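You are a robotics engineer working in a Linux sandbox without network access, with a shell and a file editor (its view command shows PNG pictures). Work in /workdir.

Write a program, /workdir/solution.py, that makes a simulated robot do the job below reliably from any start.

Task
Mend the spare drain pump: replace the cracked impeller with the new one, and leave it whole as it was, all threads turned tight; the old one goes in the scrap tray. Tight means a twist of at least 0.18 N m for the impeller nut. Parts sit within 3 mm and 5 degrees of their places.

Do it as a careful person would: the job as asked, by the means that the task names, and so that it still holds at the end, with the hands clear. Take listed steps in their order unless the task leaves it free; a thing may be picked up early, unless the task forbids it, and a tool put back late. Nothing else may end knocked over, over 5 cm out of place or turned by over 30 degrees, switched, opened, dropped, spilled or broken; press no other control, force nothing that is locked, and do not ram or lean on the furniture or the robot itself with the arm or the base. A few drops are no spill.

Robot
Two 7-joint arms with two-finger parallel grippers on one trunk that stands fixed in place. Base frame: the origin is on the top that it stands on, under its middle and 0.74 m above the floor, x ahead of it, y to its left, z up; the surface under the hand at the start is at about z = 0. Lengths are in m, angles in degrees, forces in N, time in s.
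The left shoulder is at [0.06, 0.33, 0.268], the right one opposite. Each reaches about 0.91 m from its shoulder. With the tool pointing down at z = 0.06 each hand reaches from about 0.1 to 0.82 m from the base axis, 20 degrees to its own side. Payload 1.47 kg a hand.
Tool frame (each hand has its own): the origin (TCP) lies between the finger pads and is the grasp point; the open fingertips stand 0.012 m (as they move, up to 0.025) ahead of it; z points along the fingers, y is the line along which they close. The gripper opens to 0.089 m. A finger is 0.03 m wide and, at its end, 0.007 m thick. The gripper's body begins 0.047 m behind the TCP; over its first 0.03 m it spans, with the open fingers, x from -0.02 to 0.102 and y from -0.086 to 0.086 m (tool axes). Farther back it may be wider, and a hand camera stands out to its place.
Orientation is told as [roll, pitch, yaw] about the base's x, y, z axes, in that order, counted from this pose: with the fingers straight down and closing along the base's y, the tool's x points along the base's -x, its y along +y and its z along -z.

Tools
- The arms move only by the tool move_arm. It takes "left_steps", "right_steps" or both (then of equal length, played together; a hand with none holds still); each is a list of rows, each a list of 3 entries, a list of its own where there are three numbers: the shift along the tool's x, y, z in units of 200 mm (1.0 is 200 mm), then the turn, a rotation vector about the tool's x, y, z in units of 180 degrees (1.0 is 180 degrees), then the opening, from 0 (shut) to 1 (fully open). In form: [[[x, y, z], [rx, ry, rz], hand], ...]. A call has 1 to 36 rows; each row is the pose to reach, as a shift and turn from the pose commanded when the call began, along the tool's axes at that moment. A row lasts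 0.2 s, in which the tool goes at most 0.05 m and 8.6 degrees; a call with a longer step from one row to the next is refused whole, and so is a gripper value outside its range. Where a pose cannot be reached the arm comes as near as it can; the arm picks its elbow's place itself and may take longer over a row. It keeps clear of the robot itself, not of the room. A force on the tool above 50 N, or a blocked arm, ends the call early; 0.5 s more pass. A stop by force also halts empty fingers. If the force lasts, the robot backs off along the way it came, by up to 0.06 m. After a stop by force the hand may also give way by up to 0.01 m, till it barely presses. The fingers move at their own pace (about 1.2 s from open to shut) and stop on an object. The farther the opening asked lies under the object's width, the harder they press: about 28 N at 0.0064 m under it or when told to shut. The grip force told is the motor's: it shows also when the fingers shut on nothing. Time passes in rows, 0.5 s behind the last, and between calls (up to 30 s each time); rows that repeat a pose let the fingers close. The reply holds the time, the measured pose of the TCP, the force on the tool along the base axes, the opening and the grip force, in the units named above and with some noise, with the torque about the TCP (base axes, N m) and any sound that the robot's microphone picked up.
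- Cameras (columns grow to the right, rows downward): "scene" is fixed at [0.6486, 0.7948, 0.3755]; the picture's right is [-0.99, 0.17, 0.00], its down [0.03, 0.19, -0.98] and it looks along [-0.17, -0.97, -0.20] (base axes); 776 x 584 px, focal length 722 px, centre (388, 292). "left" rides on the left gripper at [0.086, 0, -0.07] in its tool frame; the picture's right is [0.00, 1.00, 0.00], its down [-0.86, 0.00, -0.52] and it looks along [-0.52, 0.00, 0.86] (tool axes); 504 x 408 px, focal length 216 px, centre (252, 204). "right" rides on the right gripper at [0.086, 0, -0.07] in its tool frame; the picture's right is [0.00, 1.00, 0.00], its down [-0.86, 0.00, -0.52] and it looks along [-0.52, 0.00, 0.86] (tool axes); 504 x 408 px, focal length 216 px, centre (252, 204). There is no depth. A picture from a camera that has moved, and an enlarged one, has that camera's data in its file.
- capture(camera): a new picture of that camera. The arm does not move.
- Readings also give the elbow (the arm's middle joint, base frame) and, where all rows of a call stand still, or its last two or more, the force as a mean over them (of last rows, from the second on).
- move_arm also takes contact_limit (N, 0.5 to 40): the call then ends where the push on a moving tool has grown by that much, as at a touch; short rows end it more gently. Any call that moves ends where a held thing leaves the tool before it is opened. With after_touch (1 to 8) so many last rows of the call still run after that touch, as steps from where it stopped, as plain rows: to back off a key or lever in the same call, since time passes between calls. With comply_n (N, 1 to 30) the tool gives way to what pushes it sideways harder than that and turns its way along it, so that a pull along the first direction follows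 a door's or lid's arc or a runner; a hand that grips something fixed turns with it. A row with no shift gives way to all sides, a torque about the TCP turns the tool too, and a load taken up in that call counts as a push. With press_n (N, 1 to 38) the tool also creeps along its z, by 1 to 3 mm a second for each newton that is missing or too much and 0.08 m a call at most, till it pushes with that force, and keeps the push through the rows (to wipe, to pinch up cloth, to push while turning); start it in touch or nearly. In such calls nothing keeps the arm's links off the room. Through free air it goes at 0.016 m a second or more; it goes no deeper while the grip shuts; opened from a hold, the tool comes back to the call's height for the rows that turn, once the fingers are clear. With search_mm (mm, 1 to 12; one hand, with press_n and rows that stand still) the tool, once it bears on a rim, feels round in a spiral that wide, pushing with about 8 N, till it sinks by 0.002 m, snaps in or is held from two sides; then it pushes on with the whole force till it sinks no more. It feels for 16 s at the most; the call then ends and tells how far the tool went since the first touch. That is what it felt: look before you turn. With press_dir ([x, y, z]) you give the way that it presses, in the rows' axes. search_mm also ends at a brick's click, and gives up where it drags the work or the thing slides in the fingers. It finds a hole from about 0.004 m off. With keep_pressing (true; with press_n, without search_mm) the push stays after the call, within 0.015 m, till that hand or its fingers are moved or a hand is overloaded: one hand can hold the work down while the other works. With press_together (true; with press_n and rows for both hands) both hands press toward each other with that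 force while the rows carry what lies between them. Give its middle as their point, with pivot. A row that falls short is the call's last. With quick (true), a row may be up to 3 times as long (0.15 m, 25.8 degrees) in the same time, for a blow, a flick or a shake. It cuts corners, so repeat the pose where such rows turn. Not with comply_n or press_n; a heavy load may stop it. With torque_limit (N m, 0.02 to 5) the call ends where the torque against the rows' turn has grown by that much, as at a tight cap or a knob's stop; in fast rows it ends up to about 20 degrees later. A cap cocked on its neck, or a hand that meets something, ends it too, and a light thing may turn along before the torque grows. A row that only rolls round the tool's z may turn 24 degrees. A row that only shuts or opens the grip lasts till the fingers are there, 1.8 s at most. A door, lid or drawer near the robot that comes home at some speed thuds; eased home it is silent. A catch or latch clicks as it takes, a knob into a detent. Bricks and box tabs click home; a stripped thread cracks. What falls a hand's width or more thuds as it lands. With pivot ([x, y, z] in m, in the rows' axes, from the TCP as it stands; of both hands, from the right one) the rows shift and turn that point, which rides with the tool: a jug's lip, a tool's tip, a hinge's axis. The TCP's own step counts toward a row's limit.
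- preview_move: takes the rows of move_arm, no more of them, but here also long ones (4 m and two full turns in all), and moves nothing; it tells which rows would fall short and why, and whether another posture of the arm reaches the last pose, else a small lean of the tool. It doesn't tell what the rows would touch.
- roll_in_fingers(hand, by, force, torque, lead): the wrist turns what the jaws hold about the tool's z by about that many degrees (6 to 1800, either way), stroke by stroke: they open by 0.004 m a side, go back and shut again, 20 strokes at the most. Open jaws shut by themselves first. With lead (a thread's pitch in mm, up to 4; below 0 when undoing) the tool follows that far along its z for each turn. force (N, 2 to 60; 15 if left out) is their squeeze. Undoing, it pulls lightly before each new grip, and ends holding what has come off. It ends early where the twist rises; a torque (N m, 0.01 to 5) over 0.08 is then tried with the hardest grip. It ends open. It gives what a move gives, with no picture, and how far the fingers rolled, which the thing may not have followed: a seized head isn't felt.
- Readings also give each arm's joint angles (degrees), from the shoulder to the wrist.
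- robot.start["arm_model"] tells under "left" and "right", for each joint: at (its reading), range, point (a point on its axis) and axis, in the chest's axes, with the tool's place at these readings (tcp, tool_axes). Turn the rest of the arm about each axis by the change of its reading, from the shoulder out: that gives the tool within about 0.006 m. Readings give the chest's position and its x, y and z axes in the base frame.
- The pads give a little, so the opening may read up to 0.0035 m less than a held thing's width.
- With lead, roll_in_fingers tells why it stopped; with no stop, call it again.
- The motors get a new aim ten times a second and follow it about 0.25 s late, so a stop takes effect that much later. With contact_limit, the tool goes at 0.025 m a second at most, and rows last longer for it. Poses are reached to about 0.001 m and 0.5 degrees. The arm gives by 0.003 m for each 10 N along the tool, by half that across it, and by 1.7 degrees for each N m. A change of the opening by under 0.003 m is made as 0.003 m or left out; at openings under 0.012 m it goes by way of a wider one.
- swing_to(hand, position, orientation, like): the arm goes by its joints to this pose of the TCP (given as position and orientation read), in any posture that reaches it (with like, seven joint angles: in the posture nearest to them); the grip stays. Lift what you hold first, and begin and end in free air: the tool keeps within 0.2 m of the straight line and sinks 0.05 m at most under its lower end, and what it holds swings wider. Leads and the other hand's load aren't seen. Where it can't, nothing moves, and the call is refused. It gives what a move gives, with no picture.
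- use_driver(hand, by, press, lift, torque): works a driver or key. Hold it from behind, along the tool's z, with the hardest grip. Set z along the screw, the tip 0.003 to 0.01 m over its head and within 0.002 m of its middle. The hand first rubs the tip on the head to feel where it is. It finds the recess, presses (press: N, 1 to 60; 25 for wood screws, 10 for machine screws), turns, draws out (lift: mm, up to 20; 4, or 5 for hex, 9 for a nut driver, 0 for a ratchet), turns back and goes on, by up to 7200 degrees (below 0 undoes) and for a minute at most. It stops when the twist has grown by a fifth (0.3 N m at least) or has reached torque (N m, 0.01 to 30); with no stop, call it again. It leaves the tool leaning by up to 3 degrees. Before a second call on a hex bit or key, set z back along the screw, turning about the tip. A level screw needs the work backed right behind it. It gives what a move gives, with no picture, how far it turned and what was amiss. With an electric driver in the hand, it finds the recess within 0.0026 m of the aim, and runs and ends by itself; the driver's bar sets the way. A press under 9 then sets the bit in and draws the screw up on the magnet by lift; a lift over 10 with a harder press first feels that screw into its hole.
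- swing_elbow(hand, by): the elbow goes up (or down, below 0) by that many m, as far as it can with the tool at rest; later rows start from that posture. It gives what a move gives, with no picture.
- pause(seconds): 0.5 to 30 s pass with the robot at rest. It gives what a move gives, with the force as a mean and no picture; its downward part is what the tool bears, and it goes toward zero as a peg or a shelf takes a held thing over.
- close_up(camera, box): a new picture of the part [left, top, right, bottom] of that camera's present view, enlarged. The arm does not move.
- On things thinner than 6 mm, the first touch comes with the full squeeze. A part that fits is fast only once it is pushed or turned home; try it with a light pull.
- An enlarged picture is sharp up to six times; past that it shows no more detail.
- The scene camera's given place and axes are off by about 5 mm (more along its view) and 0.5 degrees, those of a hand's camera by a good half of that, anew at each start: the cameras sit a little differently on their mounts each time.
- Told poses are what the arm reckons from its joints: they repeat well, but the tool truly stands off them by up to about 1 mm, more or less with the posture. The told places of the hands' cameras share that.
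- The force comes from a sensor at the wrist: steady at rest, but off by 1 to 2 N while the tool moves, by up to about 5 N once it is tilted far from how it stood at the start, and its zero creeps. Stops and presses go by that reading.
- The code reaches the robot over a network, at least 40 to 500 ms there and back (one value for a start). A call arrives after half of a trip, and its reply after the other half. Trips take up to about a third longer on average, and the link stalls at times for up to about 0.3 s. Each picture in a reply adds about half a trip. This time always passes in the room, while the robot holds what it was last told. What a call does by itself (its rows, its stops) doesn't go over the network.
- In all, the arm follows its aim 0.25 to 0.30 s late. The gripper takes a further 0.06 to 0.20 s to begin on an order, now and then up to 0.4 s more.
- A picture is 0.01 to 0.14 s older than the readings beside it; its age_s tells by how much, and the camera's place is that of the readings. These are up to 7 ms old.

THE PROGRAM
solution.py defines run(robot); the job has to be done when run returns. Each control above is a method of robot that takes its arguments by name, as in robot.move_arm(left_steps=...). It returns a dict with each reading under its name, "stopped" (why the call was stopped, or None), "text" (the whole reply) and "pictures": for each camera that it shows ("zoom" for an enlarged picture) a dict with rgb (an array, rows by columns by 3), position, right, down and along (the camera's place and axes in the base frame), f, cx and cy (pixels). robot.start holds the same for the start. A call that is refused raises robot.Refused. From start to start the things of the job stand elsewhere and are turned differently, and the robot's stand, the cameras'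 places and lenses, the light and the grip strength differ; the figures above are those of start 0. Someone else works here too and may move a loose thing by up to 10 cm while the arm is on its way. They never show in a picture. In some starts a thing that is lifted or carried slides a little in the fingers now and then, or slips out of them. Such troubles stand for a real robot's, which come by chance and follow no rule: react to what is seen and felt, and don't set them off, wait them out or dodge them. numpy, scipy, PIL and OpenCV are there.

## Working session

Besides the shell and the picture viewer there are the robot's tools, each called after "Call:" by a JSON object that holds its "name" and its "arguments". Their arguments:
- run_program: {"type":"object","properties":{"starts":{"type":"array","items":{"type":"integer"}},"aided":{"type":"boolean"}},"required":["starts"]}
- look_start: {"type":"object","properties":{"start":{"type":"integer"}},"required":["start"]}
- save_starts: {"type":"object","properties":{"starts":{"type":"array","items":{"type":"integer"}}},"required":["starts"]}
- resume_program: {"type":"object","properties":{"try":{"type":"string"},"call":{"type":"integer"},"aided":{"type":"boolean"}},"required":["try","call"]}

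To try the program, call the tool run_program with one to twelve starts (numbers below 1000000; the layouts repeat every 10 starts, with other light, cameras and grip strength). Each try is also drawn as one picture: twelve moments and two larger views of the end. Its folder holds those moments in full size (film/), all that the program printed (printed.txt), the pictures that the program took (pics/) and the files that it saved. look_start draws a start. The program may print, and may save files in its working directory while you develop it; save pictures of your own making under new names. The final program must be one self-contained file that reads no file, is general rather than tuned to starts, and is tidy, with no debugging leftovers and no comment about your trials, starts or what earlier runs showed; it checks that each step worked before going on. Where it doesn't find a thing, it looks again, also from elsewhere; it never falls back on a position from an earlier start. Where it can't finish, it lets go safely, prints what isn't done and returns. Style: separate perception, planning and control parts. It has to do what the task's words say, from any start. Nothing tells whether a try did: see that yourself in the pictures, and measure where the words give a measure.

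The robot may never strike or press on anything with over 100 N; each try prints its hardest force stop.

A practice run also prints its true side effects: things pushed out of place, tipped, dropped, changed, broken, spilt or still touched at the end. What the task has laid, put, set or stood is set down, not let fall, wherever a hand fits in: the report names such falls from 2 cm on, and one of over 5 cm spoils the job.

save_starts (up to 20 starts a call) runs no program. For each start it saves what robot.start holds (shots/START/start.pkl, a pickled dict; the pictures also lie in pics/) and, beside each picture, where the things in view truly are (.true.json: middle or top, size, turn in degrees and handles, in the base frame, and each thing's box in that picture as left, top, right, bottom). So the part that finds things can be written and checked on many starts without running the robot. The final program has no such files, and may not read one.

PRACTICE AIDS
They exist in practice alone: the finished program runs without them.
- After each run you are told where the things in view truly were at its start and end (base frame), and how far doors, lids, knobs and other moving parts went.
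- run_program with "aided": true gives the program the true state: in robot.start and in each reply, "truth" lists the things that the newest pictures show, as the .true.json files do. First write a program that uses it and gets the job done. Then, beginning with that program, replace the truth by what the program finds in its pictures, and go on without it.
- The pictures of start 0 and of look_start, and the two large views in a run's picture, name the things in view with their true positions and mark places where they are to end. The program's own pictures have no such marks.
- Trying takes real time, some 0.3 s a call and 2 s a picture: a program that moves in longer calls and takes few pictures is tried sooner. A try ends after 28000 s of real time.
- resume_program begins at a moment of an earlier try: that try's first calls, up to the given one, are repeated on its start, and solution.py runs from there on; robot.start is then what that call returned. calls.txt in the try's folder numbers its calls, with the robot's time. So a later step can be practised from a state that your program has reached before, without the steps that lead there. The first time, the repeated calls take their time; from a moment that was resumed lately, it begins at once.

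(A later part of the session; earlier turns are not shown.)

```bash
cd /workdir; cat src/b1_core.py
```

```text
# ======================================================================================
# Perception: pictures, and outlines fitted to their edges
# ======================================================================================

def corners(*ranges):
    return np.array(list(product(*ranges)))


def hand_shapes(opening):
    """Convex pieces of the hand that its own camera sees, as points in the tool frame."""
    tip, half = tip_reach(opening), opening / 2
    shapes = [corners((-0.03, 0.022), (-0.06, 0.06), (-0.049, -0.06))]
    for side in (-1, 1):
        finger = np.vstack([corners((-0.013, 0.013), (half + 0.0003, half + 0.008), (tip,)),
                            corners((-0.014, 0.014), (half + 0.0003, half + 0.013), (tip - 0.05,))])
        link = np.vstack([corners((-0.013, 0.013), (half + 0.002, half + 0.02), (tip - 0.036,)),
                          corners((-0.013, 0.013), (0.02 + half / 2, 0.036 + half), (-0.055,))])
        shapes += [finger * [1, side, 1], link * [1, side, 1]]
    return shapes


class View:
    """A picture with its camera. The mount is how far the camera truly stands off its told place."""

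    def __init__(self, picture, side, frame, opening, mount):
        self.side, self.frame = side, frame
        self.rgb = np.asarray(picture["rgb"], np.float32)
        self.f, self.centre = float(picture["f"]), np.array([picture["cx"], picture["cy"]], float) - 0.5
        self.told = np.array(picture["position"], float), np.array([picture[k] for k in ("right", "down", "along")], float)
        self.position, self.axes = self.camera(mount)
        self.clear = np.ones(self.rgb.shape[:2], np.float32)
        self.fields = {}
        for shape in hand_shapes(opening):
            self.hide(frame[0] + shape @ frame[1].T)

    def camera(self, mount):
        position, axes = self.told
        return position + mount[:3] @ axes, Rotation.from_rotvec(mount[3:]).as_matrix() @ axes

    def project(self, points, mount=None):
        position, axes = (self.position, self.axes) if mount is None else self.camera(mount)
        seen = (points - position) @ axes.T
        return self.centre + self.f * seen[..., :2] / np.maximum(seen[..., 2:], 0.004)

    def hide(self, points):
        """Leave the picture of a convex thing out of account."""
        cv2.fillConvexPoly(self.clear, cv2.convexHull(np.clip(self.project(points), -9000, 9000).astype(np.int32)), 0.0)
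        self.fields.clear()

    def pixel_size(self, point):
        return np.linalg.norm(point[:3] - self.position) / self.f

    @staticmethod
    def sample(image, pixels):
        """The image's values at the pixels; nought outside it."""
        flat = pixels.reshape(-1, 2).astype(np.float32)
        padded = np.resize(flat, (len(flat) // 1024 + 1, 1024, 2))
        values = cv2.remap(image, padded, None, cv2.INTER_LINEAR).reshape(-1, *image.shape[2:])
        return values[:len(flat)].reshape(pixels.shape[:-1] + image.shape[2:])

    def colours(self, points):
        """(log of red over green, log of green over blue, log of green) at the points; NaN where they don't show."""
        pixels = self.project(points)
        red, green, blue = np.moveaxis(np.log(self.sample(self.rgb, pixels) + 8), -1, 0)
        shown = self.sample(self.clear, pixels) > 0.99
        return np.where(shown[..., None], np.stack([red - green, green - blue, green], axis=-1), np.nan)

    def edges(self, blur):
        """For each pixel, how clear an edge there is (0 to 1) and twice the angle of its normal, as a vector."""
        if blur not in self.fields:
            smooth = cv2.GaussianBlur(np.log(self.rgb + 15), (0, 0), blur)
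            slope = cv2.Sobel(smooth, cv2.CV_32F, 1, 0, ksize=1) + 1j * cv2.Sobel(smooth, cv2.CV_32F, 0, 1, ksize=1)
            power = (np.abs(slope) ** 2).sum(axis=2)
            around = cv2.GaussianBlur(np.minimum(power, 30 * np.median(power)), (0, 0), 2 * blur)
            field = (slope ** 2).sum(axis=2) / (power + around + 2 * np.median(power) + 1e-6) * self.clear
            self.fields[blur] = np.dstack([field.real, field.imag]).astype(np.float32)
        return self.fields[blur]

    def edges_on(self, points, blur):
        """The edges as they would lie on a level plane through the points: complex numbers, by the base's axes."""
        pixels = self.project(points)
        field = self.sample(self.edges(blur), pixels)
        field = field[..., 0] + 1j * field[..., 1]
        normal = np.sqrt(field)
        rays = points - self.position
        depth = rays @ self.axes[2]
        across = normal.real[..., None] * self.axes[0, :2] + normal.imag[..., None] * self.axes[1, :2]
        tilt = (normal.real * (rays @ self.axes[0]) + normal.imag * (rays @ self.axes[1])) / np.maximum(depth, 0.004)
        level = (across - tilt[..., None] * self.axes[2, :2]) @ [1, 1j]
        return np.abs(field) * level ** 2 / (np.abs(level) ** 2 + 1e-12) * (depth > 0.004)

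    def find_edges(self, pixels, normals, reach):
        """Along each normal, the offset of the likeliest edge within reach, and how clear it is (0 to 1)."""
        scale = max(1, round(reach / 4))
        if ("smooth", scale) not in self.fields:
            smooth = cv2.GaussianBlur(self.rgb, (0, 0), 0.8 * scale)
            self.fields["smooth", scale] = smooth, np.median(np.linalg.norm(smooth[scale:] - smooth[:-scale], axis=2))
        smooth, grain = self.fields["smooth", scale]
        offsets = scale * np.arange(-np.ceil(2 * reach / scale) - 2, np.ceil(2 * reach / scale) + 3) / 2
        grid = pixels[:, None, None] + offsets[:, None, None] * normals[:, None, None] \
            + scale * np.array([-2.0, 0.0, 2.0])[:, None] * (normals[:, ::-1] * [1, -1])[:, None, None]
        profile = self.sample(smooth, grid).mean(axis=2)
        slope = np.linalg.norm(profile[:, 2:] - profile[:, :-2], axis=2)
        faint = 0.02 * (profile[:, 1:-1].mean(axis=2) + 25) + 1.5 * grain
        clearness = (slope ** 2 / (slope ** 2 + faint ** 2))[:, 1:-1]
        before, here, after = slope[:, :-2], slope[:, 1:-1], slope[:, 2:]
        merit = clearness * ((here > before) & (here >= after)) * np.exp(-(offsets[2:-2] / reach) ** 2)
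        best = np.arange(len(pixels)), merit.argmax(axis=1)
        shift = (before - after)[best] / (4 * np.minimum((before + after - 2 * here)[best], -1e-6))
        seen = self.sample(self.clear, grid[:, [0, len(offsets) // 2, -1], 1]).min(axis=1) > 0.99
        return offsets[2:-2][best[1]] + scale * np.clip(shift, -0.25, 0.25), clearness[best] * (merit[best] > 0), seen


def ring(radius, z, count=48):
    """A curve is rows of (point, direction along it)."""
    return np.array([[*(radius * heading(a)), z, *heading(a + 90), 0.0] for a in np.arange(count) * 360.0 / count])


def line(start, end, count):
    start, end = np.array(start, float), np.array(end, float)
    way = (end - start) / np.linalg.norm(end - start)
    return np.array([[*(start + (end - start) * (k + 0.5) / count), *way] for k in range(count)])


def oblong(x, y, z, count, inset=0.0):
    """The sides of a level rectangle, less a piece at each corner."""
    return np.vstack([line((s * x / 2, inset - y / 2, z), (s * x / 2, y / 2 - inset, z), count) for s in (-1, 1)]
                     + [line((inset - x / 2, s * y / 2, z), (x / 2 - inset, s * y / 2, z), count) for s in (-1, 1)])


def shifted(curve, x, y=0.0, z=0.0):
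    return curve + [x, y, z, 0, 0, 0]


def turned(curve, angle):
    return (curve.reshape(-1, 3) @ turn("z", angle).T).reshape(-1, 6)


class Outline:
    """The edges of a thing, and the round bodies (radius, low, high) that may hide some of them.

    Both are given in the thing's own frame, which may be laid over by axes and origin."""

    def __init__(self, curves, bodies=(), axes=np.eye(3), origin=np.zeros(3)):
        self.own, self.bodies, self.axes, self.origin = np.vstack(curves), bodies, axes, origin
        self.curve = shifted((self.own.reshape(-1, 3) @ axes.T).reshape(-1, 6), *origin)

    def at(self, place):
        axes = stance(place)
        return place[:3] + self.curve[:, :3] @ axes.T, self.curve[:, 3:] @ axes.T

    def unhidden(self, place, view):
        points, shown = self.own[:, :3], np.ones(len(self.own), bool)
        rays = ((view.position - place[:3]) @ stance(place) - self.origin) @ self.axes - points
        nearest = -(points[:, :2] * rays[:, :2]).sum(axis=1) / (rays[:, :2] ** 2).sum(axis=1)
        for radius, low, high in self.bodies:
            span = np.sort((np.array([[low + 0.0005], [high - 0.0005]]) - points[:, 2]) / rays[:, 2], axis=0)
            share = np.clip(nearest, np.maximum(span[0], 0), span[1])
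            shown &= (span[1] < 0) | (np.linalg.norm(points[:, :2] + share[:, None] * rays[:, :2], axis=1) > radius - 0.0001)
        return shown

    def match(self, place, view, reach):
        """For the points that show: their numbers, the edge pixels found for them, the normals there, and weights."""
        points, ways = self.at(place)
        pixels = view.project(points)
        normals = (view.project(points + 1e-4 * ways) - pixels)[:, ::-1] * [1, -1]
        normals /= np.linalg.norm(normals, axis=1, keepdims=True) + 1e-12
        offsets, clearness, seen = view.find_edges(pixels, normals, reach)
        shown = np.flatnonzero(seen & self.unhidden(place, view))
        return shown, (pixels + offsets[:, None] * normals)[shown], normals[shown], clearness[shown]

    def misses(self, place, view, match, mount=None):
        shown, pixels, normals, _ = match
        return ((view.project(self.at(place)[0][shown], mount) - pixels) * normals).sum(axis=1)

    def support(self, place, view):
        """How well the edges that show lie on edges of the picture, from 0 to 1."""
        match = self.match(place, view, 3.0)
        slack = max(1.0, 0.0003 / view.pixel_size(place))
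        agreed = match[3] * np.exp(-(self.misses(place, view, match) / slack) ** 2 / 2)
        return float(agreed.sum() / max(len(agreed), 0.35 * len(self.curve)))

    def fit(self, view, guess, spread, reach):
        """The place near the guess at which the outline lies best on the edges; spread is how far it may be off."""
        free = np.flatnonzero(spread)

        def placed(steps):
            return guess + np.bincount(free, steps * spread[free], len(guess))

        steps = np.zeros(len(free))
        for span in np.geomspace(max(3.0, reach / view.pixel_size(guess)), 2.0, 5):
            match = self.match(placed(steps), view, span)
            steps = solve(lambda steps: self.misses(placed(steps), view, match) / (0.5 * span), steps, match[3])
        return placed(steps)

    def vote(self, views, guess, spread, reach):
        """Let each view find the outline near the guess; gives the support of the better half, and their mean place."""
        fits = [self.fit(view, guess, spread, reach) for view in views]
        supports = np.array([self.support(place, view) for place, view in zip(fits, views)])
        return np.sort(supports)[len(views) // 2:][-4:].mean(), np.average(fits, axis=0, weights=supports ** 4 + 1e-9)

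    def candidates(self, views, middle, span, cell, yaws, count, tilts=((),)):
        """The places on a level grid round the middle at which the outline meets most edges."""
        def edges(points):
            return sum(view.edges_on(points, max(1.0, round(0.9 * cell / view.pixel_size(middle)))) for view in views)

        weights = ((self.curve[:, 3:5] @ [1j, -1]) ** 2).astype(np.complex64)
        return [place for _, place in sweep(self.curve[:, :3], weights, edges, middle, span, cell, yaws, count, tilts)]


def sweep(points, weights, field, middle, span, cell, yaws, count, tilts=((),)):
    """Slide, turn and tilt the points over a level grid; gives the highest weighted sums of the field at them, with their places.

    Complex weights and values stand for edges, by twice the angle of their normal."""
    counts = np.round(np.broadcast_to(span, 2) / cell).astype(int)
    rim = int(np.linalg.norm(points, axis=1).max() / cell) + 2
    axes = [middle[k] + cell * np.arange(-counts[k] - rim, counts[k] + rim + 1) for k in (0, 1)]
    grid = np.stack(np.meshgrid(*axes, [middle[2]], indexing="ij"), axis=-1)[:, :, 0]
    layer = lru_cache(None)(lambda level: field(grid + UP * level * cell))
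    stances = np.array([[yaw, *tilt] for yaw, tilt in product(yaws, tilts)])
    scores = np.zeros((len(stances), *(2 * counts + 1)), np.float32)
    for score, angles in zip(scores, stances):
        spin = np.exp(-2j * np.radians(angles[0])) if np.iscomplexobj(weights) else 1.0
        cells = np.round(points @ stance([0, 0, 0, *angles]).T / cell).astype(int) + [rim, rim, 0]
        for (i, j, level), weight in zip(cells.tolist(), np.conj(weights) * spin):
            score += (weight * layer(level)[i:i + score.shape[0], j:j + score.shape[1]]).real
    inner, best, found = grid[rim:-rim, rim:-rim], scores.max(axis=0), []
    while len(found) < count and best.max() > 0:
        at = np.unravel_index(best.argmax(), best.shape)
        found.append((best[at], np.append(inner[at], stances[scores[:, at[0], at[1]].argmax()])))
        best[np.linalg.norm(inner - inner[at], axis=2) < 4 * cell] = 0
    return found


def solve(misses, steps, weights):
    """Robust least squares: the steps, each expected within about 1 of nought, that make the misses least."""
    for _ in range(3):
        now = misses(steps)
        slopes = np.column_stack([misses(steps + 1e-3 * unit) - now for unit in np.eye(len(steps))]) / 1e-3
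        weighted = slopes.T * (0.3 * weights / (1 + now ** 2) ** 2)
        steps = steps - np.linalg.solve(weighted @ slopes + np.eye(len(steps)), weighted @ now + steps)
    return steps
```

```bash
cd /workdir; cat src/b2_eyes.py
```

```text
# ======================================================================================
# Perception: the things of the job
# ======================================================================================

def vane_edges():
    rows, winding = [], 2300.0      # degrees for each m of radius
    for radius, side in product(np.linspace(0.018, 0.036, 5), (-1, 1)):
        angle = 90 + winding * (radius - 0.0384)
        course = angle + np.degrees(np.arctan(radius * np.radians(winding)))
        rows.append([*(radius * heading(angle) + side * 0.0014 * heading(course + 90)), 0.015, *heading(course), 0.0])
    return np.vstack([turned(np.array(rows), angle) for angle in range(0, 360, 60)])


def column_points(place, radius, height):
    return place[:3] + np.vstack([ring(radius, z, 12)[:, :3] for z in (0, height)])


def leaflet_sheet(margin, count=12):
    """Points round the leaflet's slanting sheet, so far outside its edges."""
    depth, length, height = LEAFLET_SIZE
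    foot, top = np.array([depth / 2, 0, 0]), np.array([-0.054, 0, height])
    slope = np.linalg.norm(top - foot)
    return (foot + top) / 2 + oblong(slope + 2 * margin, length + 2 * margin, 0, count)[:, :2] @ [(top - foot) / slope, [0, 1, 0]]


def mean_colours(views, points):
    colours = np.array([view.colours(points) for view in views])
    return np.nansum(colours, axis=0) / np.maximum(np.isfinite(colours).sum(axis=0), 1e-9)


def paleness(views, points):
    return np.clip(mean_colours(views, points) @ PALE, 3.8, 5.2)


def bright_lines(views, grid):
    """For each point of a grid, how clearly it lies on or beside a thin, bright line (0 to 1)."""
    total = count = 0.0
    for view in views:
        light = view.colours(grid)[..., 2].astype(np.float32)
        lines = cv2.morphologyEx(np.nan_to_num(light, nan=9.0), cv2.MORPH_TOPHAT, np.ones((5, 5)))
        total = total + cv2.GaussianBlur(cv2.dilate(np.minimum(lines / 0.25, 1) * np.isfinite(light), np.ones((3, 3))), (0, 0), 0.8)
        count = count + np.isfinite(light)
    return total / np.maximum(count, min(len(views), 3))


def best_bearing(views, middle, distance, hue):
    """The bearing from the middle at which the colour has most of a hue, and how much that is."""
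    angles = np.arange(0.0, 360.0, 1.5)
    amounts = mean_colours(views, middle[:3] + distance * np.column_stack([*heading(angles), 0 * angles])) @ hue
    amounts = uniform_filter1d(amounts, 11, mode="wrap")
    return angles[amounts.argmax()], amounts.max()


RED, BLUE, PALE = np.array([[1.0, -0.8, 0.0], [-1.0, -1.0, 0.0], [-1.5, -2.5, 1.0]])
SHADE_FREE = np.array([[4.0, 4.0, 1.0], [4.0, -4.0, 0.0]]).T     # two measures of a colour that shadows hardly change

TAB = shifted(oblong(0.0105, 0.0204, 0.0052, 5, 0.001), 0.0598)
HUB_HOLE = oblong(0.0084, 0.0124, 0.0243, 7, 0.0008)
IMPELLER_OUTLINE = Outline([ring(0.040, 0.004), ring(0.0129, 0.0237, 30), vane_edges(), HUB_HOLE], [(0.0129, 0, 0.0237)])
OUTLINES = {STRAINER: Outline([ring(0.0702, 0.0311, 72), ring(0.0192, 0.0477, 36), ring(0.0201, 0.0328, 24)], [(0.020, 0.031, 0.0477)]),
            PLATE: Outline([ring(0.0576, 0.005, 60), ring(0.0177, 0.0252, 36), ring(0.0215, 0.0251, 24)], [(0.022, 0, 0.025)]),
            NUT: Outline([ring(0.0033, 0.0151, 24), ring(0.0121, 0.0151, 30), ring(0.0128, 0.014, 30)]),
            OLD_IMPELLER: IMPELLER_OUTLINE, NEW_IMPELLER: IMPELLER_OUTLINE}
SEATED_OUTLINES = {STRAINER: OUTLINES[STRAINER],
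                   PLATE: Outline([OUTLINES[PLATE].curve, TAB, shifted(OUTLINES[NUT].curve[:54], 0, 0, NUT.seat - PLATE.seat)], OUTLINES[PLATE].bodies)}
BOARD_OUTLINE = Outline([oblong(*BOARD_SIZE, 16)], [(0.07, 0.02, 0.17)])
BENCH_MIDDLE, BENCH_SPAN = np.array([0.34, 0.0, 0.0]), (0.46, 0.6)
MOUNT_SPREAD = np.array([0.003, 0.003, 0.003, 0.005, 0.005, 0.005])
LOOSE = np.array([0.003, 0.003, 0.005, 3.0, 3.0, 3.0])
ROUGH = np.array([0.005, 0.005, 0.002, 4.0])


def has_colour_of(part, place, views):
    inside = place[:3] + ring(0.65 * part.radius, part.boss / 2, 24)[:, :3]
    colours = np.concatenate([view.colours(inside) for view in views])
    if np.isnan(colours).all():
        return False
    red, yellow, light = np.nanmedian(colours, axis=0)
    return {STRAINER: abs(red) < 0.27 and abs(yellow) < 0.27 and light < 5.2,
            PLATE: abs(red) < 0.27 and abs(yellow) < 0.3,
            NUT: np.nanpercentile(colours[:, 1], 80) > 0.52 or (light > 5.3 and yellow < 0.15),
            OLD_IMPELLER: red - yellow / 2 > 0.08,
            NEW_IMPELLER: red - yellow / 2 < 0.08 and yellow > 0.0}[part]


def tab_bearing(place, view):
    """The way that the inlet plate's red tab points, if all of it shows."""
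    angles = np.arange(0.0, 360.0, 0.5)
    redness = view.colours(place[:3] + ring(0.0612, 0.0026, len(angles))[:, :3] @ Outline.stance(place).T) @ RED
    middle = angles[uniform_filter1d(np.nan_to_num(redness), 38, mode="wrap").argmax()]
    offsets = wrap(angles - middle)
    near = np.abs(offsets) < 20
    tab = offsets[near & (redness > max(0.2, 0.5 * np.nanmedian(np.append(redness[np.abs(offsets) < 6], 0))))]
    if len(tab) < 30 or len(tab) > 64 or np.isnan(redness[(offsets > tab.min() - 2) & (offsets < tab.max() + 2)]).any():
        return None
    return place[3] + wrap(middle + tab.mean())


class Eyes:
    """Finds the things in the hand cameras' pictures, and notes them on the bench."""

    def __init__(self, bench):
        self.bench = bench
        self.mounts = {side: np.zeros(6) for side in ("left", "right")}
        self.sightings = []

    def view(self, picture, side, frame, opening):
        return View(picture, side, frame, opening, self.mounts[side])

    # ---- the workplace

    def survey(self, views):
        """Find what the job needs; false if some of it does not show."""
        bench = self.bench
        bench.pump = self.find_pump(views)
        if bench.pump is None:
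            return False
        bench.leaflet = self.find_leaflet(views)
        for view in views:
            self.hide_furniture(view)
        bench.tray = self.best_tray(views, BENCH_MIDDLE, BENCH_SPAN)
        outline = OUTLINES[NEW_IMPELLER]
        votes = [outline.vote(views, place, ROUGH, 0.005)
                 for place in outline.candidates(views, BENCH_MIDDLE, BENCH_SPAN, 0.003, np.arange(0.0, 60.0, 10.0), 6)]
        impeller = best_of([vote for vote in votes if has_colour_of(NEW_IMPELLER, vote[1], views)], 0.5)
        if bench.tray is None or impeller is None:
            return False
        bench.places[NEW_IMPELLER] = impeller * [1, 1, 0, 1]
        bench.room = self.find_room(views)
        return True

    def find_pump(self, views):
        """The strainer gives its axis, and the blue outlet the way that it faces."""
        outline, votes = OUTLINES[STRAINER], []
        for place in outline.candidates(views, BENCH_MIDDLE + UP * STRAINER.seat, BENCH_SPAN, 0.005, [0.0], 4):
            support, place = outline.vote(views, place, ROUGH, 0.008)
            angle, blueness = best_bearing(views, [*place[:2], OUTLET[2]], OUTLET[0], BLUE)
            votes.append((support * (blueness > 0.04), np.array([*place[:2], 0.0, angle - OUTLET[1]])))
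        pump = best_of(votes, 0.4)
        if pump is not None:
            turns = [BOARD_OUTLINE.vote(views, pump + [0, 0, 0, angle], ROUGH, 0.006) for angle in (-10, -5, 0, 5, 10, 15)]
            pump[3] = best_of(turns, -1.0)[3]
        return pump

    def find_leaflet(self, views):
        """Its paper is paler than what shows round it."""
        border = np.vstack([leaflet_sheet(-0.008), leaflet_sheet(0.012)])
        weights = np.repeat([2.0, -2.0], len(border) // 2) / len(border)
        return best_of(sweep(border, weights, partial(paleness, views), BENCH_MIDDLE, BENCH_SPAN, 0.007, np.arange(0.0, 360.0, 3.0), 1), 0.2)

    def hide_furniture(self, view, with_pump=True):
        if with_pump:
            view.hide(column_points(self.bench.pump, 0.075, 0.176))
        if self.bench.leaflet is not None:
            view.hide(self.bench.leaflet[:3] + leaflet_sheet(0.008, 30) @ turn("z", self.bench.leaflet[3]).T)

    def best_tray(self, views, middle, span):
        """Its rim is a thin, bright line."""
        rings = [oblong(0.128 + margin, 0.148 + margin, TRAY_SIZE[2], 14, 0.004)[:, :3] for margin in (0, 0.03, -0.06)]
        weights = np.repeat([1.0, -0.5, -0.5], len(rings[0])) / len(rings[0])
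        return best_of(sweep(np.vstack(rings), weights, partial(bright_lines, views),
                             middle, span, 0.0025, np.arange(0.0, 180.0, 2.5), 1), 0.25)

    def find_tray(self, view):
        """See, from above its known place, where the tray stands by now."""
        self.hide_furniture(view)
        place = self.best_tray([view], self.bench.tray, 0.12)
        if place is not None:
            self.bench.tray = place

    def find_room(self, views):
        """The bare top is what looks like the top round the tray and the new impeller."""
        cell = 0.005
        axes = [BENCH_MIDDLE[k] + np.arange(-BENCH_SPAN[k], BENCH_SPAN[k], cell) for k in (0, 1)]
        grid = np.stack(np.meshgrid(*axes, [0.0], indexing="ij"), axis=-1)[:, :, 0]
        known = np.vstack([self.bench.tray[:3] + ring(0.12, 0)[:, :3], self.bench.places[NEW_IMPELLER][:3] + ring(0.06, 0)[:, :3]])
        votes = np.zeros(grid.shape[:2])
        for side in self.mounts:
            own = [view for view in views if view.side == side]
            usual = np.nanmedian(np.vstack([view.colours(known) for view in own] + [[0.05, 0.04, 4.6]]) @ SHADE_FREE, axis=0)
            for view in own:
                unlike = np.abs(view.colours(grid) @ SHADE_FREE - usual).max(axis=2)
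                votes += 1.0 * (unlike < 0.5) - 0.7 * (unlike > 0.5)
        for place, size in ((self.bench.tray, TRAY_SIZE), (self.bench.pump, BOARD_SIZE)):
            votes[is_within(grid, place, size)] = 0
        bare = cv2.medianBlur((votes > 0).astype(np.uint8), 3)
        room = cell * cv2.distanceTransform(np.pad(bare, 1), cv2.DIST_L2, 5)[1:-1, 1:-1]
        return np.dstack([grid[..., :2], room])[::3, ::3].reshape(-1, 3)

    # ---- the parts

    def sight_pump(self, part, views):
        """From views all round a seated part, work out the pump's axis and where the camera truly stands."""
        pump, outline, side = self.bench.pump, SEATED_OUTLINES[part], views[0].side
        place = np.array([*pump[:2], part.seat, pump[3]])
        if part is PLATE:
            place[3] = best_bearing(views, place + [0, 0, 0.005, 0], 0.06, RED)[0]
        sightings = list(self.sightings)
        for view in views:
            fit = self.fit_near(part, view, place, 0.02, (0, -0.005, 0.005, -0.01, 0.01))
            if fit is not None:
                fit = outline.fit(view, np.append(fit[:3], self.facing(part, fit, view)), LOOSE[:4], 0.002)
                sightings.append((part, view, outline.match(fit, view, 2.0)))
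        if len(sightings) < len(self.sightings) + 3:
            raise Trouble(f"the {part.name} can't be made out on the pump")

        def misses(steps, scale):
            mount, shift = steps[:6] * MOUNT_SPREAD, steps[6:] * [0.01, 0.01, 3.0, 0.01, 0.01]
            places = {part: place + [*shift[:2], 0, shift[2] * (part is PLATE)]}
            other = np.array([*pump[:2] + shift[3:], STRAINER.seat, pump[3]])
            return np.concatenate([SEATED_OUTLINES[seen].misses(places.get(seen, other), view, match, mount) / scale
                                   for seen, view, match in sightings])

        steps, weights = np.zeros(11), np.concatenate([match[3] for _, _, match in sightings])
        for scale in (30.0, 8.0, 3.0, 1.5):
            steps = solve(partial(misses, scale=scale), steps, weights)
        self.sightings, self.mounts[side] = sightings, steps[:6] * MOUNT_SPREAD
        pump += [*0.01 * steps[6:8], 0, (wrap(place[3] - pump[3]) + 3.0 * steps[8]) * (part is PLATE)]
        self.bench.places[part] = np.array([*pump[:2], part.seat, pump[3]])

    def fit_near(self, part, view, guess, span, rises, turns=90.0, least=0.38):
        """The place, with its tilts, at which a part best fits within span of a guess, and at one of the rises above it."""
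        outline, fits = OUTLINES[part], []
        yaws = guess[3] + (np.zeros(1) if part.period == 360 else np.arange(-turns, turns, 4.0))
        cell = max(part.radius / 50, 0.0005, 1.2 * view.pixel_size(guess))
        for rise in rises:
            for place in outline.candidates([view], guess + [0, 0, rise, 0], span, cell, yaws, 2):
                place = outline.fit(view, np.append(place, [0.0, 0.0]), LOOSE, part.radius / 15)
                fits.append((outline.support(place, view) * has_colour_of(part, place, [view]), place))
            if best_of(fits, 0.65) is not None:
                break
        return best_of(fits, least)

    def suspects(self, part, view):
        """Where in a whole view a part may lie, in the pump or round it; the likeliest first."""
        outline, cell = OUTLINES[part], min(0.003, part.radius / 7)
        yaws = np.zeros(1) if part.period == 360 else np.arange(0.0, 60.0, 10.0)

        def votes(middle, span, count):
            found = [outline.vote([view], place, ROUGH, 2 * cell) for place in outline.candidates([view], middle, span, cell, yaws, count)]
            return [(support, place) for support, place in found if support > 0.25 and has_colour_of(part, place, [view])]

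        found = [vote for rise in (0.0, 0.012) for vote in votes(self.bench.pump[:3] + UP * (part.seat + rise), 0.05, 1)]
        self.hide_furniture(view)
        for other, place in self.bench.places.items():
            view.hide(column_points(place, other.radius, other.height / 2))
        found += votes(BENCH_MIDDLE + UP * 0.003, BENCH_SPAN, 12)
        return [place for _, place in sorted(found, key=lambda vote: -vote[0])]

    def measure(self, part, view, guess):
        """From a close-up, the exact place of a part that lies near a guess. A leaning part is told by where its boss is."""
        place = self.fit_near(part, view, guess, 0.018, (0, 0.006, -0.006, 0.012, 0.018, 0.025), least=0.5)
        if place is None:
            return None
        sight, level = place[:3] - view.position, self.bench.level_under(part, place)
        if abs(place[2] - level) < 0.023 * np.linalg.norm(sight) and np.hypot(*place[4:]) < 4.0:
            place = np.append(place[:3] + sight * (level - place[2]) / sight[2], place[3])
            place = OUTLINES[part].fit(view, place, ROUGH * [1, 1, 0, 1], 0.001)
        place[3] = self.facing(part, place, view)
        return np.append(place[:3] + (Outline.stance(place) @ UP - UP) * part.boss, place[3])

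    def in_hand(self, hold, view):
        """How the part sits in the fingers now; it may have slid along them, and swung between them."""
        position, axes = view.frame
        part, yaw = hold.part, bearing(axes[:, 1]) - 90
        guess = np.append(position + axes @ hold.offset, yaw + hold.yaw)
        place = self.fit_near(part, view, guess, 0.006, (0, -0.004, -0.008, -0.012), 20.0)
        if place is None or np.linalg.norm(place[:3] - guess[:3]) > 0.016:
            return None
        upward = axes.T @ Outline.stance(place) @ UP
        lean = np.degrees(np.arctan2(upward[0], -upward[2]))
        if abs(lean - hold.lean) < 3.0:
            lean, place = hold.lean, OUTLINES[part].fit(view, place[:4], LOOSE[:4], 0.001)
        offset = axes.T @ (place[:3] - position) * [1, 0, 1]
        if abs(offset[0] - hold.offset[0]) < 0.002:
            offset[0] = (offset[0] + hold.offset[0]) / 2
        return Hold(part, offset, self.facing(part, place, view) - yaw, lean)

    @staticmethod
    def facing(part, place, view):
        angle = tab_bearing(place, view) if part is PLATE else None
        return place[3] if angle is None else angle


def best_of(votes, least):
    """The place with the most support, if that is enough."""
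    support, place = max(votes, key=lambda vote: vote[0], default=(0.0, None))
    return place if support > least else None
```

```bash
cd /workdir; cat src/c_planning.py src/d_control.py
```

```text
# ======================================================================================
# Planning: obstacles, grasps, places to put things and the ways between them
# ======================================================================================

SHOULDERS = {"left": np.array([0.06, 0.33]), "right": np.array([0.06, -0.33])}
SHOULDER_HEIGHT = 0.268
HANDEDNESS = {"left": 1.0, "right": -1.0}
OTHER = {"left": "right", "right": "left"}
REACH = (0.26, 0.66)
WRIST_REACH = 0.66
HOVER = 0.06
CEILING = 0.40
PARKED = np.array([0.42, 0.55, 0.42, 65.0, 0.0])      # of the left arm: elbow out, shoulder turned from the work
PARKED_JOINTS = [85.0, -61.0, -51.0, 88.0, -56.0, 124.0, -100.0]


def for_side(pose, side):
    """A pose of the left hand, or its mirror image for the right."""
    return pose * [1, HANDEDNESS[side], 1, HANDEDNESS[side], 1]


def box(place, size, shift=(0.0, 0.0, 0.0)):
    """A convex solid is a list of planes (outward normal, offset)."""
    axes = turn("z", place[3])
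    middle = place[:3] + axes @ shift + UP * size[2] / 2
    return np.array([[*(sign * normal), sign * normal @ middle + length / 2]
                     for normal, length in zip(axes.T, size) for sign in (1, -1)])


def column(centre, radius, low, high):
    sides = [[*heading(a), 0.0, heading(a) @ centre[:2] + radius] for a in range(0, 360, 30)]
    return np.array(sides + [[0, 0, 1, high], [0, 0, -1, -low]])


def easel(place):
    depth, _, height = LEAFLET_SIZE
    front = np.append(heading(place[3]), 0.0)
    normal = (front * height + UP * depth * 0.8) / np.hypot(height, depth * 0.8)
    return np.vstack([box(place, LEAFLET_SIZE), [*normal, normal @ (place[:3] + front * depth / 2)]])


def hand_spheres(opening):
    """The hand as spheres (x, y, z, radius) in the tool frame; the first four are the fingertips."""
    tip, half = tip_reach(opening), opening / 2
    spheres = [(x, s * (half + 0.004), tip - 0.006, 0.006) for x in (-0.008, 0.008) for s in (-1, 1)]
    for s in (-1, 1):
        spheres += [(0, s * (half + 0.006), tip - 0.022, 0.014), (0, s * (half + 0.010), tip - 0.046, 0.018),
                    (0, s * (0.035 + opening / 3), -0.066, 0.022), (0, s * 0.025, -0.090, 0.040),
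                    (0, s * 0.020, -0.130, 0.042)]
    spheres += [(0, 0, -0.180, 0.046), (0, 0, -0.240, 0.050), (0.086, 0, -0.075, 0.027), (0.060, 0, -0.110, 0.025)]
    return np.array(spheres)


def load_spheres(hold):
    part = hold.part
    axes = tool_axes([0, 0, 0, 0, hold.lean])
    radius = min(0.015, part.height / 2)
    ring = [(*((part.radius - radius) * heading(a)), radius) for a in range(0, 360, 30)] + [(0, 0, radius)]
    return np.column_stack([hold.offset + np.array(ring) @ axes, np.full(len(ring), radius)])


def between(poses, step=0.02, angle=10.0):
    """The poses, with others filled in between them."""
    filled = [poses[0]]
    for a, b in zip(poses, poses[1:]):
        count = int(np.ceil(max(np.linalg.norm(b[:3] - a[:3]) / step, np.abs(b[3:] - a[3:]).max() / angle, 1)))
        filled += [a + (b - a) * k / count for k in range(1, count + 1)]
    return filled


class Planner:
    def __init__(self, bench, side):
        self.bench = bench
        self.side = side
        self.shoulder = SHOULDERS[side]
        self.other_shoulder = SHOULDERS[OTHER[side]]

    def solids(self, without=None, with_pump=True):
        bench, origin, other = self.bench, np.zeros(4), self.other_shoulder
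        solids = [column(origin, 0.052, 0, 0.10), box(origin, (0.165, 0.07, 0.045), (-0.005, 0, 0.075)),
                  column([-0.015, 0], 0.03, 0, 0.3), column([-0.055, 0], 0.045, 0.3, 0.8),
                  column(self.shoulder, 0.075, 0, 0.7), column(other, 0.066, 0, 0.34),
                  box(np.array([*other, 0.2, 0.0]), (0.26, 0.11, 0.14))]
        if with_pump:
            outlet = bench.pump[:2] + OUTLET[0] * heading(bench.pump[3] + OUTLET[1])
            solids += [box(bench.pump, BOARD_SIZE), box(bench.pump, (0.09, 0.17, 0.09)),
                       box(bench.pump, (0.04, 0.05, 0.035), (-0.07, 0.07, 0)),
                       column(bench.pump, 0.072, 0, CASING_TOP), column(bench.pump, 0.01, 0, 0.16),
                       column(outlet, 0.02, 0.09, OUTLET[2])]
        if bench.tray is not None:
            depth, length, height = TRAY_SIZE
            for s in (-0.5, 0.5):
                solids += [box(bench.tray, (0.006, length, height), (s * (depth - 0.006), 0, 0)),
                           box(bench.tray, (depth, 0.006, height), (0, s * (length - 0.006), 0))]
        if bench.leaflet is not None:
            solids.append(easel(bench.leaflet))
        for part, place in bench.places.items():
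            if part != without and (with_pump or not bench.in_pump(place)):
                solids += [column(place, part.radius, place[2], place[2] + part.boss),
                           column(place, part.width / 2, place[2], place[2] + part.height)]
        return solids

    def gaps(self, poses, spheres, solids):
        """For each pose, the least distance from the spheres and the wrist to the solids, or to the end of the reach."""
        poses = np.asarray(poses)
        axes = Rotation.from_euler("z", poses[:, 3:4], degrees=True).as_matrix() @ FINGERS_DOWN \
            @ Rotation.from_euler("y", poses[:, 4:5], degrees=True).as_matrix()
        points = poses[:, None, :3] + np.einsum("pij,sj->psi", axes, spheres[:, :3])
        wrist = poses[:, :3] - 0.247 * axes[:, :, 2]
        inward = self.shoulder - wrist[:, :2]
        wrist[:, :2] += 0.076 * inward / np.linalg.norm(inward, axis=1, keepdims=True)
        points = np.concatenate([points, wrist[:, None]], axis=1)
        radii = np.append(spheres[:, 3], 0.05)
        distances = np.min([(points @ planes[:, :3].T - planes[:, 3]).max(axis=2) for planes in solids], axis=0)
        stretch = np.linalg.norm(wrist - [*self.shoulder, SHOULDER_HEIGHT], axis=1)
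        return np.minimum((distances - radii).min(axis=1), WRIST_REACH - stretch)

    def easy_yaw(self, point):
        """The hand's yaw over a point at which the last joint is in the middle of its range."""
        return bearing(point[:2] - self.shoulder) + 180.0 * HANDEDNESS[self.side]

    def eased(self, pose, period=360.0):
        """The like pose whose yaw is easiest on the wrist."""
        easy = self.easy_yaw(pose)
        return moved(pose, yaw=easy + wrap(pose[3] - easy, period) - pose[3])

    def routes(self, start, goal, opening, hold=None):
        """Ways up, across and down that are clear of things, the shortest first."""
        spheres = np.vstack([hand_spheres(opening), load_spheres(hold)]) if hold else hand_spheres(opening)
        solids = self.solids(hold.part if hold else None)
        rise = [moved(start, z=z) for z in np.arange(0, 0.1, 0.01)]
        start = rise[int(np.argmax(self.gaps(rise, spheres, solids) > 0.006))]
        wanted = float(np.clip(self.gaps([start, goal], spheres, solids).min() - 0.002, 0.004, 0.025))
        across = heading(bearing(goal - start) + 90)
        floor = max(start[2], goal[2])
        options = product(np.arange(floor, max(floor, CEILING) + 0.001, 0.03), (0, 0.06, -0.06, 0.13, -0.13), (0.5, 0, 1))
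        tight = []
        for height, bend, turned in sorted(options, key=lambda o: 2 * o[0] + 1.5 * abs(o[1]) + 0.1 * abs(o[2] - 0.5)):
            middle = np.array([*(start[:2] + goal[:2]) / 2 + bend * across, height, *start[3:] + turned * (goal - start)[3:]])
            way = [moved(start, z=height - start[2]), middle, moved(goal, z=height - goal[2]), goal]
            gap = self.gaps(between([start] + way), spheres, solids).min()
            if gap >= wanted:
                yield way
            elif gap > min(wanted - 0.01, 0.004):
                tight.append((gap, way))
        yield from (way for _, way in sorted(tight, key=lambda found: -found[0]))

    @staticmethod
    def grasp(part, place, yaw, lean=0.0):
        """The pose that takes a part by its boss. Leant, it holds the boss nearer the fingertips' lower corner."""
        pose = np.array([*place[:3], yaw, lean])
        axes = tool_axes(pose)
        slope = np.radians(lean)
        aside = np.sign(lean) * 0.006
        contact = place[:3] + UP * (part.boss + 0.007 * abs(np.sin(slope)))
        pose[:3] = contact + aside * axes[:, 0] - tip_reach(part.width) * axes[:, 2]
        return pose

    def grasps(self, part, place):
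        """Grasps that are clear of other things, the likeliest first."""
        in_pump = self.bench.in_pump(place)
        spheres, solids = hand_spheres(part.width + 0.022), self.solids(part, not in_pump)
        found = []
        for lean, offset in product((0,) if in_pump else (0, 12, -12, 20, -20, 28, -28), range(-180, 181, 20)):
            pose = self.grasp(part, place, self.easy_yaw(place) + offset, lean)
            way = between([pose, backed(pose, HOVER), moved(backed(pose, HOVER), z=0.12)], 0.03)
            gap = min(self.gaps(way, spheres[4:], solids).min(), self.gaps(way, spheres, solids).min() + 0.01)
            if gap > 0.005:
                cost = abs(lean) / 6 + abs(offset) / 150 - 100 * min(gap, 0.025)
                if part is PLATE:
                    cost += max(abs(wrap(pose[3] + 180 - place[3])) - 60, 0) / 50
                found.append((cost, pose))
        return [pose for _, pose in sorted(found, key=lambda item: item[0])]

    def clearances(self, hold, poses):
        """How far hand and load keep off other things on the way down to each pose."""
        solids = self.solids(hold.part)
        shapes = hand_spheres(hold.part.width + 0.022), load_spheres(hold)
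        return np.min([self.gaps(poses + [0, 0, z, 0, 0], spheres, solids)
                       for spheres in shapes for z in (0, 0.06, 0.12, 0.18)], axis=0)

    def spots(self, hold):
        """Poses that stand a held part on the bare top, the likeliest first."""
        part, room = hold.part, self.bench.room
        distance = np.linalg.norm(room[:, :2] - self.shoulder, axis=1)
        room = room[(room[:, 2] > part.radius + 0.012) & (distance > REACH[0]) & (distance < REACH[1])]
        away = np.linalg.norm(room[:, :2] - self.bench.pump[:2], axis=1) \
            + 2 * np.maximum(0.4 - np.linalg.norm(room[:, :2] - self.other_shoulder, axis=1), 0)
        options = []
        for offset in (0, 60, -60, 120, -120) if len(room) else ():
            poses = np.array([hold.pose_at([x, y, 0.0], self.easy_yaw(np.array([x, y])) + offset) for x, y, _ in room])
            gaps = np.minimum(self.clearances(hold, poses), room[:, 2] - part.radius + 0.01)
            costs = away + abs(offset) / 3000 - 12 * np.minimum(gaps, 0.04)
            options += [(cost, pose) for cost, gap, pose in zip(costs, gaps, poses) if gap > 0.012]
        chosen = []
        for _, pose in sorted(options, key=lambda option: option[0]):
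            if len(chosen) < 12 and all(np.linalg.norm(pose[:2] - other[:2]) > 0.04 for other in chosen):
                chosen.append(pose)
        return chosen

    def tray_spots(self, hold):
        """Poses that stand a held part in the middle of the scrap tray, the likeliest first."""
        middle = self.bench.tray[:3] + UP * TRAY_FLOOR
        offsets = np.arange(-150, 151, 30)
        poses = np.array([hold.pose_at(middle, self.easy_yaw(middle) + offset) for offset in offsets])
        gaps = np.min([self.gaps(poses + [0, 0, z, 0, 0], hand_spheres(hold.part.width + 0.022), self.solids(hold.part))
                       for z in (0, 0.06, 0.12, 0.18)], axis=0)
        order = np.argsort(np.abs(offsets) / 150 - 100 * np.minimum(gaps, 0.04))
        return [poses[k] for k in order if gaps[k] > 0.004]

    def lookouts(self, point):
        """High poses to look from: round a point, if there is one, then all over the bench."""
        points = [] if point is None else [(point[:2], 0.30)]
        points += [(self.bench.pump[:2], 0.38)] + [(np.array([0.34, y]), 0.40) for y in (0.2, -0.15)]
        spheres, solids = hand_spheres(FULL_OPENING), self.solids()
        poses = [np.array([*xy, z, self.easy_yaw(xy) + offset, 0.0]) for xy, z in points for offset in (0, 120, -120)]
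        return [pose for pose in poses if self.gaps([pose], spheres, solids)[0] > 0.02]


# ======================================================================================
# Control: one arm
# ======================================================================================

ROW_LIMIT = 36
FAST, SLOW, CREEP = 0.045, 0.004, 0.0015     # m to a row
GIVE = np.array([0.00015, 0.00015, 0.0003])  # m that the arm gives for each N


class Arm:
    """Moves an arm through poses in the base frame and keeps its latest readings."""

    def __init__(self, robot, side):
        self.robot = robot
        self.side = side
        self.reading = robot.start
        self.heard = ""
        self.tare()
        self.opening = self.width
        self.aim = self.frame()
        self.pose = np.zeros(5)
        self.pose = self.measured() * [1, 1, 1, 1, 0]

    def note(self, reading):
        self.reading = {**self.reading, **reading}
        self.heard += "".join(line for line in reading["text"].splitlines() if line.startswith("heard"))
        return reading

    def read(self, name):
        return np.array(self.reading[f"{self.side}_{name}"])

    @property
    def width(self):
        return float(self.read("opening"))

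    @property
    def force(self):
        return self.read("wrist_force") - self.zero[:3]

    @property
    def twist(self):
        return float(self.read("ft_torque")[2] - self.zero[5])

    def tare(self):
        """Take what the wrist feels now, in free air, as no load."""
        self.zero = np.append(self.read("wrist_force"), self.read("ft_torque"))

    def has_let_go(self, width):
        """Whether a thing of this width is gone from between the fingers."""
        return self.width < width - 0.004 or "left the tool" in (self.reading["stopped"] or "")

    def frame(self):
        """The tool's position and axes, as read."""
        axes = Rotation.from_euler("xyz", self.read("orientation"), degrees=True).as_matrix() @ FINGERS_DOWN
        return self.read("position"), axes

    def measured(self):
        position, axes = self.frame()
        yaw = self.pose[3] + wrap(bearing(axes[:, 1]) - 90 - self.pose[3])
        level = tool_axes([0, 0, 0, yaw, 0])
        return np.array([*position, yaw, np.degrees(np.arctan2(axes[:, 2] @ level[:, 0], axes[:, 2] @ level[:, 2]))])

    def steps(self, stops, step=FAST, angle=None):
        """(pose, opening) for each row. A stop is a pose, or an opening; till the first pose the hand stays as it is."""
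        pose, opening, steps, moving = self.pose, self.opening, [], False
        for stop in stops:
            if np.isscalar(stop):
                opening = stop
                steps.append((pose if moving else None, opening))
                continue
            change = stop - pose
            if moving and not change.any():
                continue
            rolls = np.abs(change[:3]).max() < 1e-9 and pose[4] == stop[4] == 0
            count = int(np.ceil(max(np.linalg.norm(change[:3]) / step,
                                    np.hypot(*change[3:]) / (angle or (23.5 if rolls else 7.5)), 1)))
            steps += [(pose + change * k / count, opening) for k in range(0 if rolls and not moving else 1, count + 1)]
            pose, moving = stop, True
        return steps

    def rows(self, steps):
        """The rows of one call: shifts and turns from the pose that the arm now aims at."""
        position, axes = self.aim
        rows, last = [], np.zeros(3)
        for pose, opening in steps:
            shift = vector = np.zeros(3)
            if pose is not None:
                shift = axes.T @ (pose[:3] - position) / 0.2
                vector = Rotation.from_matrix(axes.T @ tool_axes(pose)).as_rotvec() / np.pi
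                if np.linalg.norm(vector - last) > 1:
                    vector = vector - 2 * vector / np.linalg.norm(vector)
            last = vector
            rows.append([shift.tolist(), vector.tolist(), float(np.clip(opening / FULL_OPENING, 0, 1))])
        return rows

    def calls(self, steps):
        """The steps in lots that fit one call and turn the hand by less than a whole turn."""
        lot, start = [], self.pose
        for pose, opening in steps:
            if len(lot) == ROW_LIMIT or (pose is not None and abs(pose[3] - start[3]) > 270):
                yield lot
                lot, start = [(self.pose, self.opening)], self.pose
            lot.append((pose, opening))
        yield lot

    def take_in(self, reading, steps, pressed):
        """Note the reply to a call, and where the arm aims after it; true if all of its rows were done."""
        stopped = self.note(reading)["stopped"] or "out of reach" * ("out of reach" in reading["text"])
        position, axes = self.frame()
        has_moved = steps[-1][0] is not None
        steps = [(self.pose if pose is None else pose, opening) for pose, opening in steps]
        yaw = self.measured()[3]
        self.pose, self.opening = steps[-1] if not stopped else min(
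            steps[::-1], key=lambda step: np.linalg.norm(step[0][:3] - position) + 1e-4 * abs(wrap(step[0][3] - yaw)))
        if "row's line" in stopped:
            self.pose = moved(self.pose, z=position[2] - self.pose[2])
        elif stopped or pressed:
            self.aim = position - self.force * GIVE * (not stopped), axes
            off = self.measured() - self.pose
            self.pose = self.pose + np.where(np.abs(off) > [0.001, 0.001, 0.0, 0.5, 1.0], off, 0.0)
            return not stopped
        aim = (self.pose[:3], tool_axes(self.pose)) if has_moved else self.aim
        share = 0.4 if not stopped and np.linalg.norm(self.force) < 2.5 and abs(self.twist) < 0.06 else 0.0
        off = Rotation.from_matrix(axes @ aim[1].T).as_rotvec()
        self.aim = aim[0] + share * (position - aim[0]), Rotation.from_rotvec(share * off).as_matrix() @ aim[1]
        return not stopped

    def go(self, *stops, step=FAST, angle=None, **options):
        """Go through the stops; false if something ended the move early."""
        for steps in self.calls(self.steps(stops, step, angle)):
            reading = self.robot.move_arm(**{f"{self.side}_steps": self.rows(steps)}, **options)
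            if not self.take_in(reading, steps, "press_n" in options):
                return False
        return True

    def feel(self):
        self.note(self.robot.pause(seconds=0.5))

    def relax(self):
        """Stop pushing on whatever the hand bears on."""
        for _ in range(3):
            if np.linalg.norm(self.force) > 4.0:
                self.go(np.append(self.measured()[:3], self.pose[3:]), step=SLOW)

    def can_reach(self, poses):
        steps = [(pose, self.opening) for pose in between([self.pose, *poses], 0.2, 90.0)[1:]]
        try:
            return "every row is in reach" in self.robot.preview_move(**{f"{self.side}_steps": self.rows(steps)})["text"]
        except self.robot.Refused:
            return False

    def swing(self, pose, joints):
        """Go to an upright pose by the joints, in the posture nearest to the given one."""
        self.reading = self.robot.swing_to(hand=self.side, position=pose[:3].tolist(),
                                           orientation=[0.0, 0.0, float(wrap(pose[3]))], like=[float(q) for q in joints])
        self.aim, self.pose = self.frame(), pose
        self.pose = self.measured() * [1, 1, 1, 1, 0]

    def roll_wrist(self, angle):
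        """Turn the last joint alone, so that the arm sweeps over nothing."""
        joints = self.read("joint angles") + np.append(np.zeros(6), angle)
        self.swing(moved(self.pose, yaw=angle * HANDEDNESS[self.side]), joints)

    def raise_elbow(self):
        """Bring the elbow back up if it has wandered to a side."""
        reach = self.read("position")[:2] - SHOULDERS[self.side]
        if abs(heading(bearing(reach) + 90) @ (self.read("elbow")[:2] - SHOULDERS[self.side])) > 0.08:
            self.reading = self.robot.swing_elbow(hand=self.side, by=0.3)

    def picture(self, point=None, radius=None):
        """The hand camera's whole view, or a close-up of the ball round a point."""
        frame = None if point is None else close_up_frame(self.measured(), point, radius)
        if frame:
            return self.note(self.robot.close_up(camera=self.side, box=frame))["pictures"]["zoom"]
        return self.note(self.robot.capture(camera=self.side))["pictures"][self.side]


def close_up_frame(pose, point, radius):
    """The part of a hand camera's picture that holds the ball round a point, if that is worth enlarging."""
    seen = turn("y", 31.0) @ (tool_axes(pose).T @ (point[:3] - pose[:3]) - [0.086, 0.0, -0.07])
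    if seen[2] < radius:
        return None
    size = np.array([504.0, 408.0])
    middle = size / 2 + 216.0 * np.array([seen[1], -seen[0]]) / seen[2]
    half = np.maximum(216.0 * radius / seen[2], 36.0) * size / size[1]
    if half[1] > 180:
        return None
    middle = np.clip(middle, half, size - half)
    return [int(v) for v in (*np.ceil(middle - half), *np.floor(middle + half))]
```

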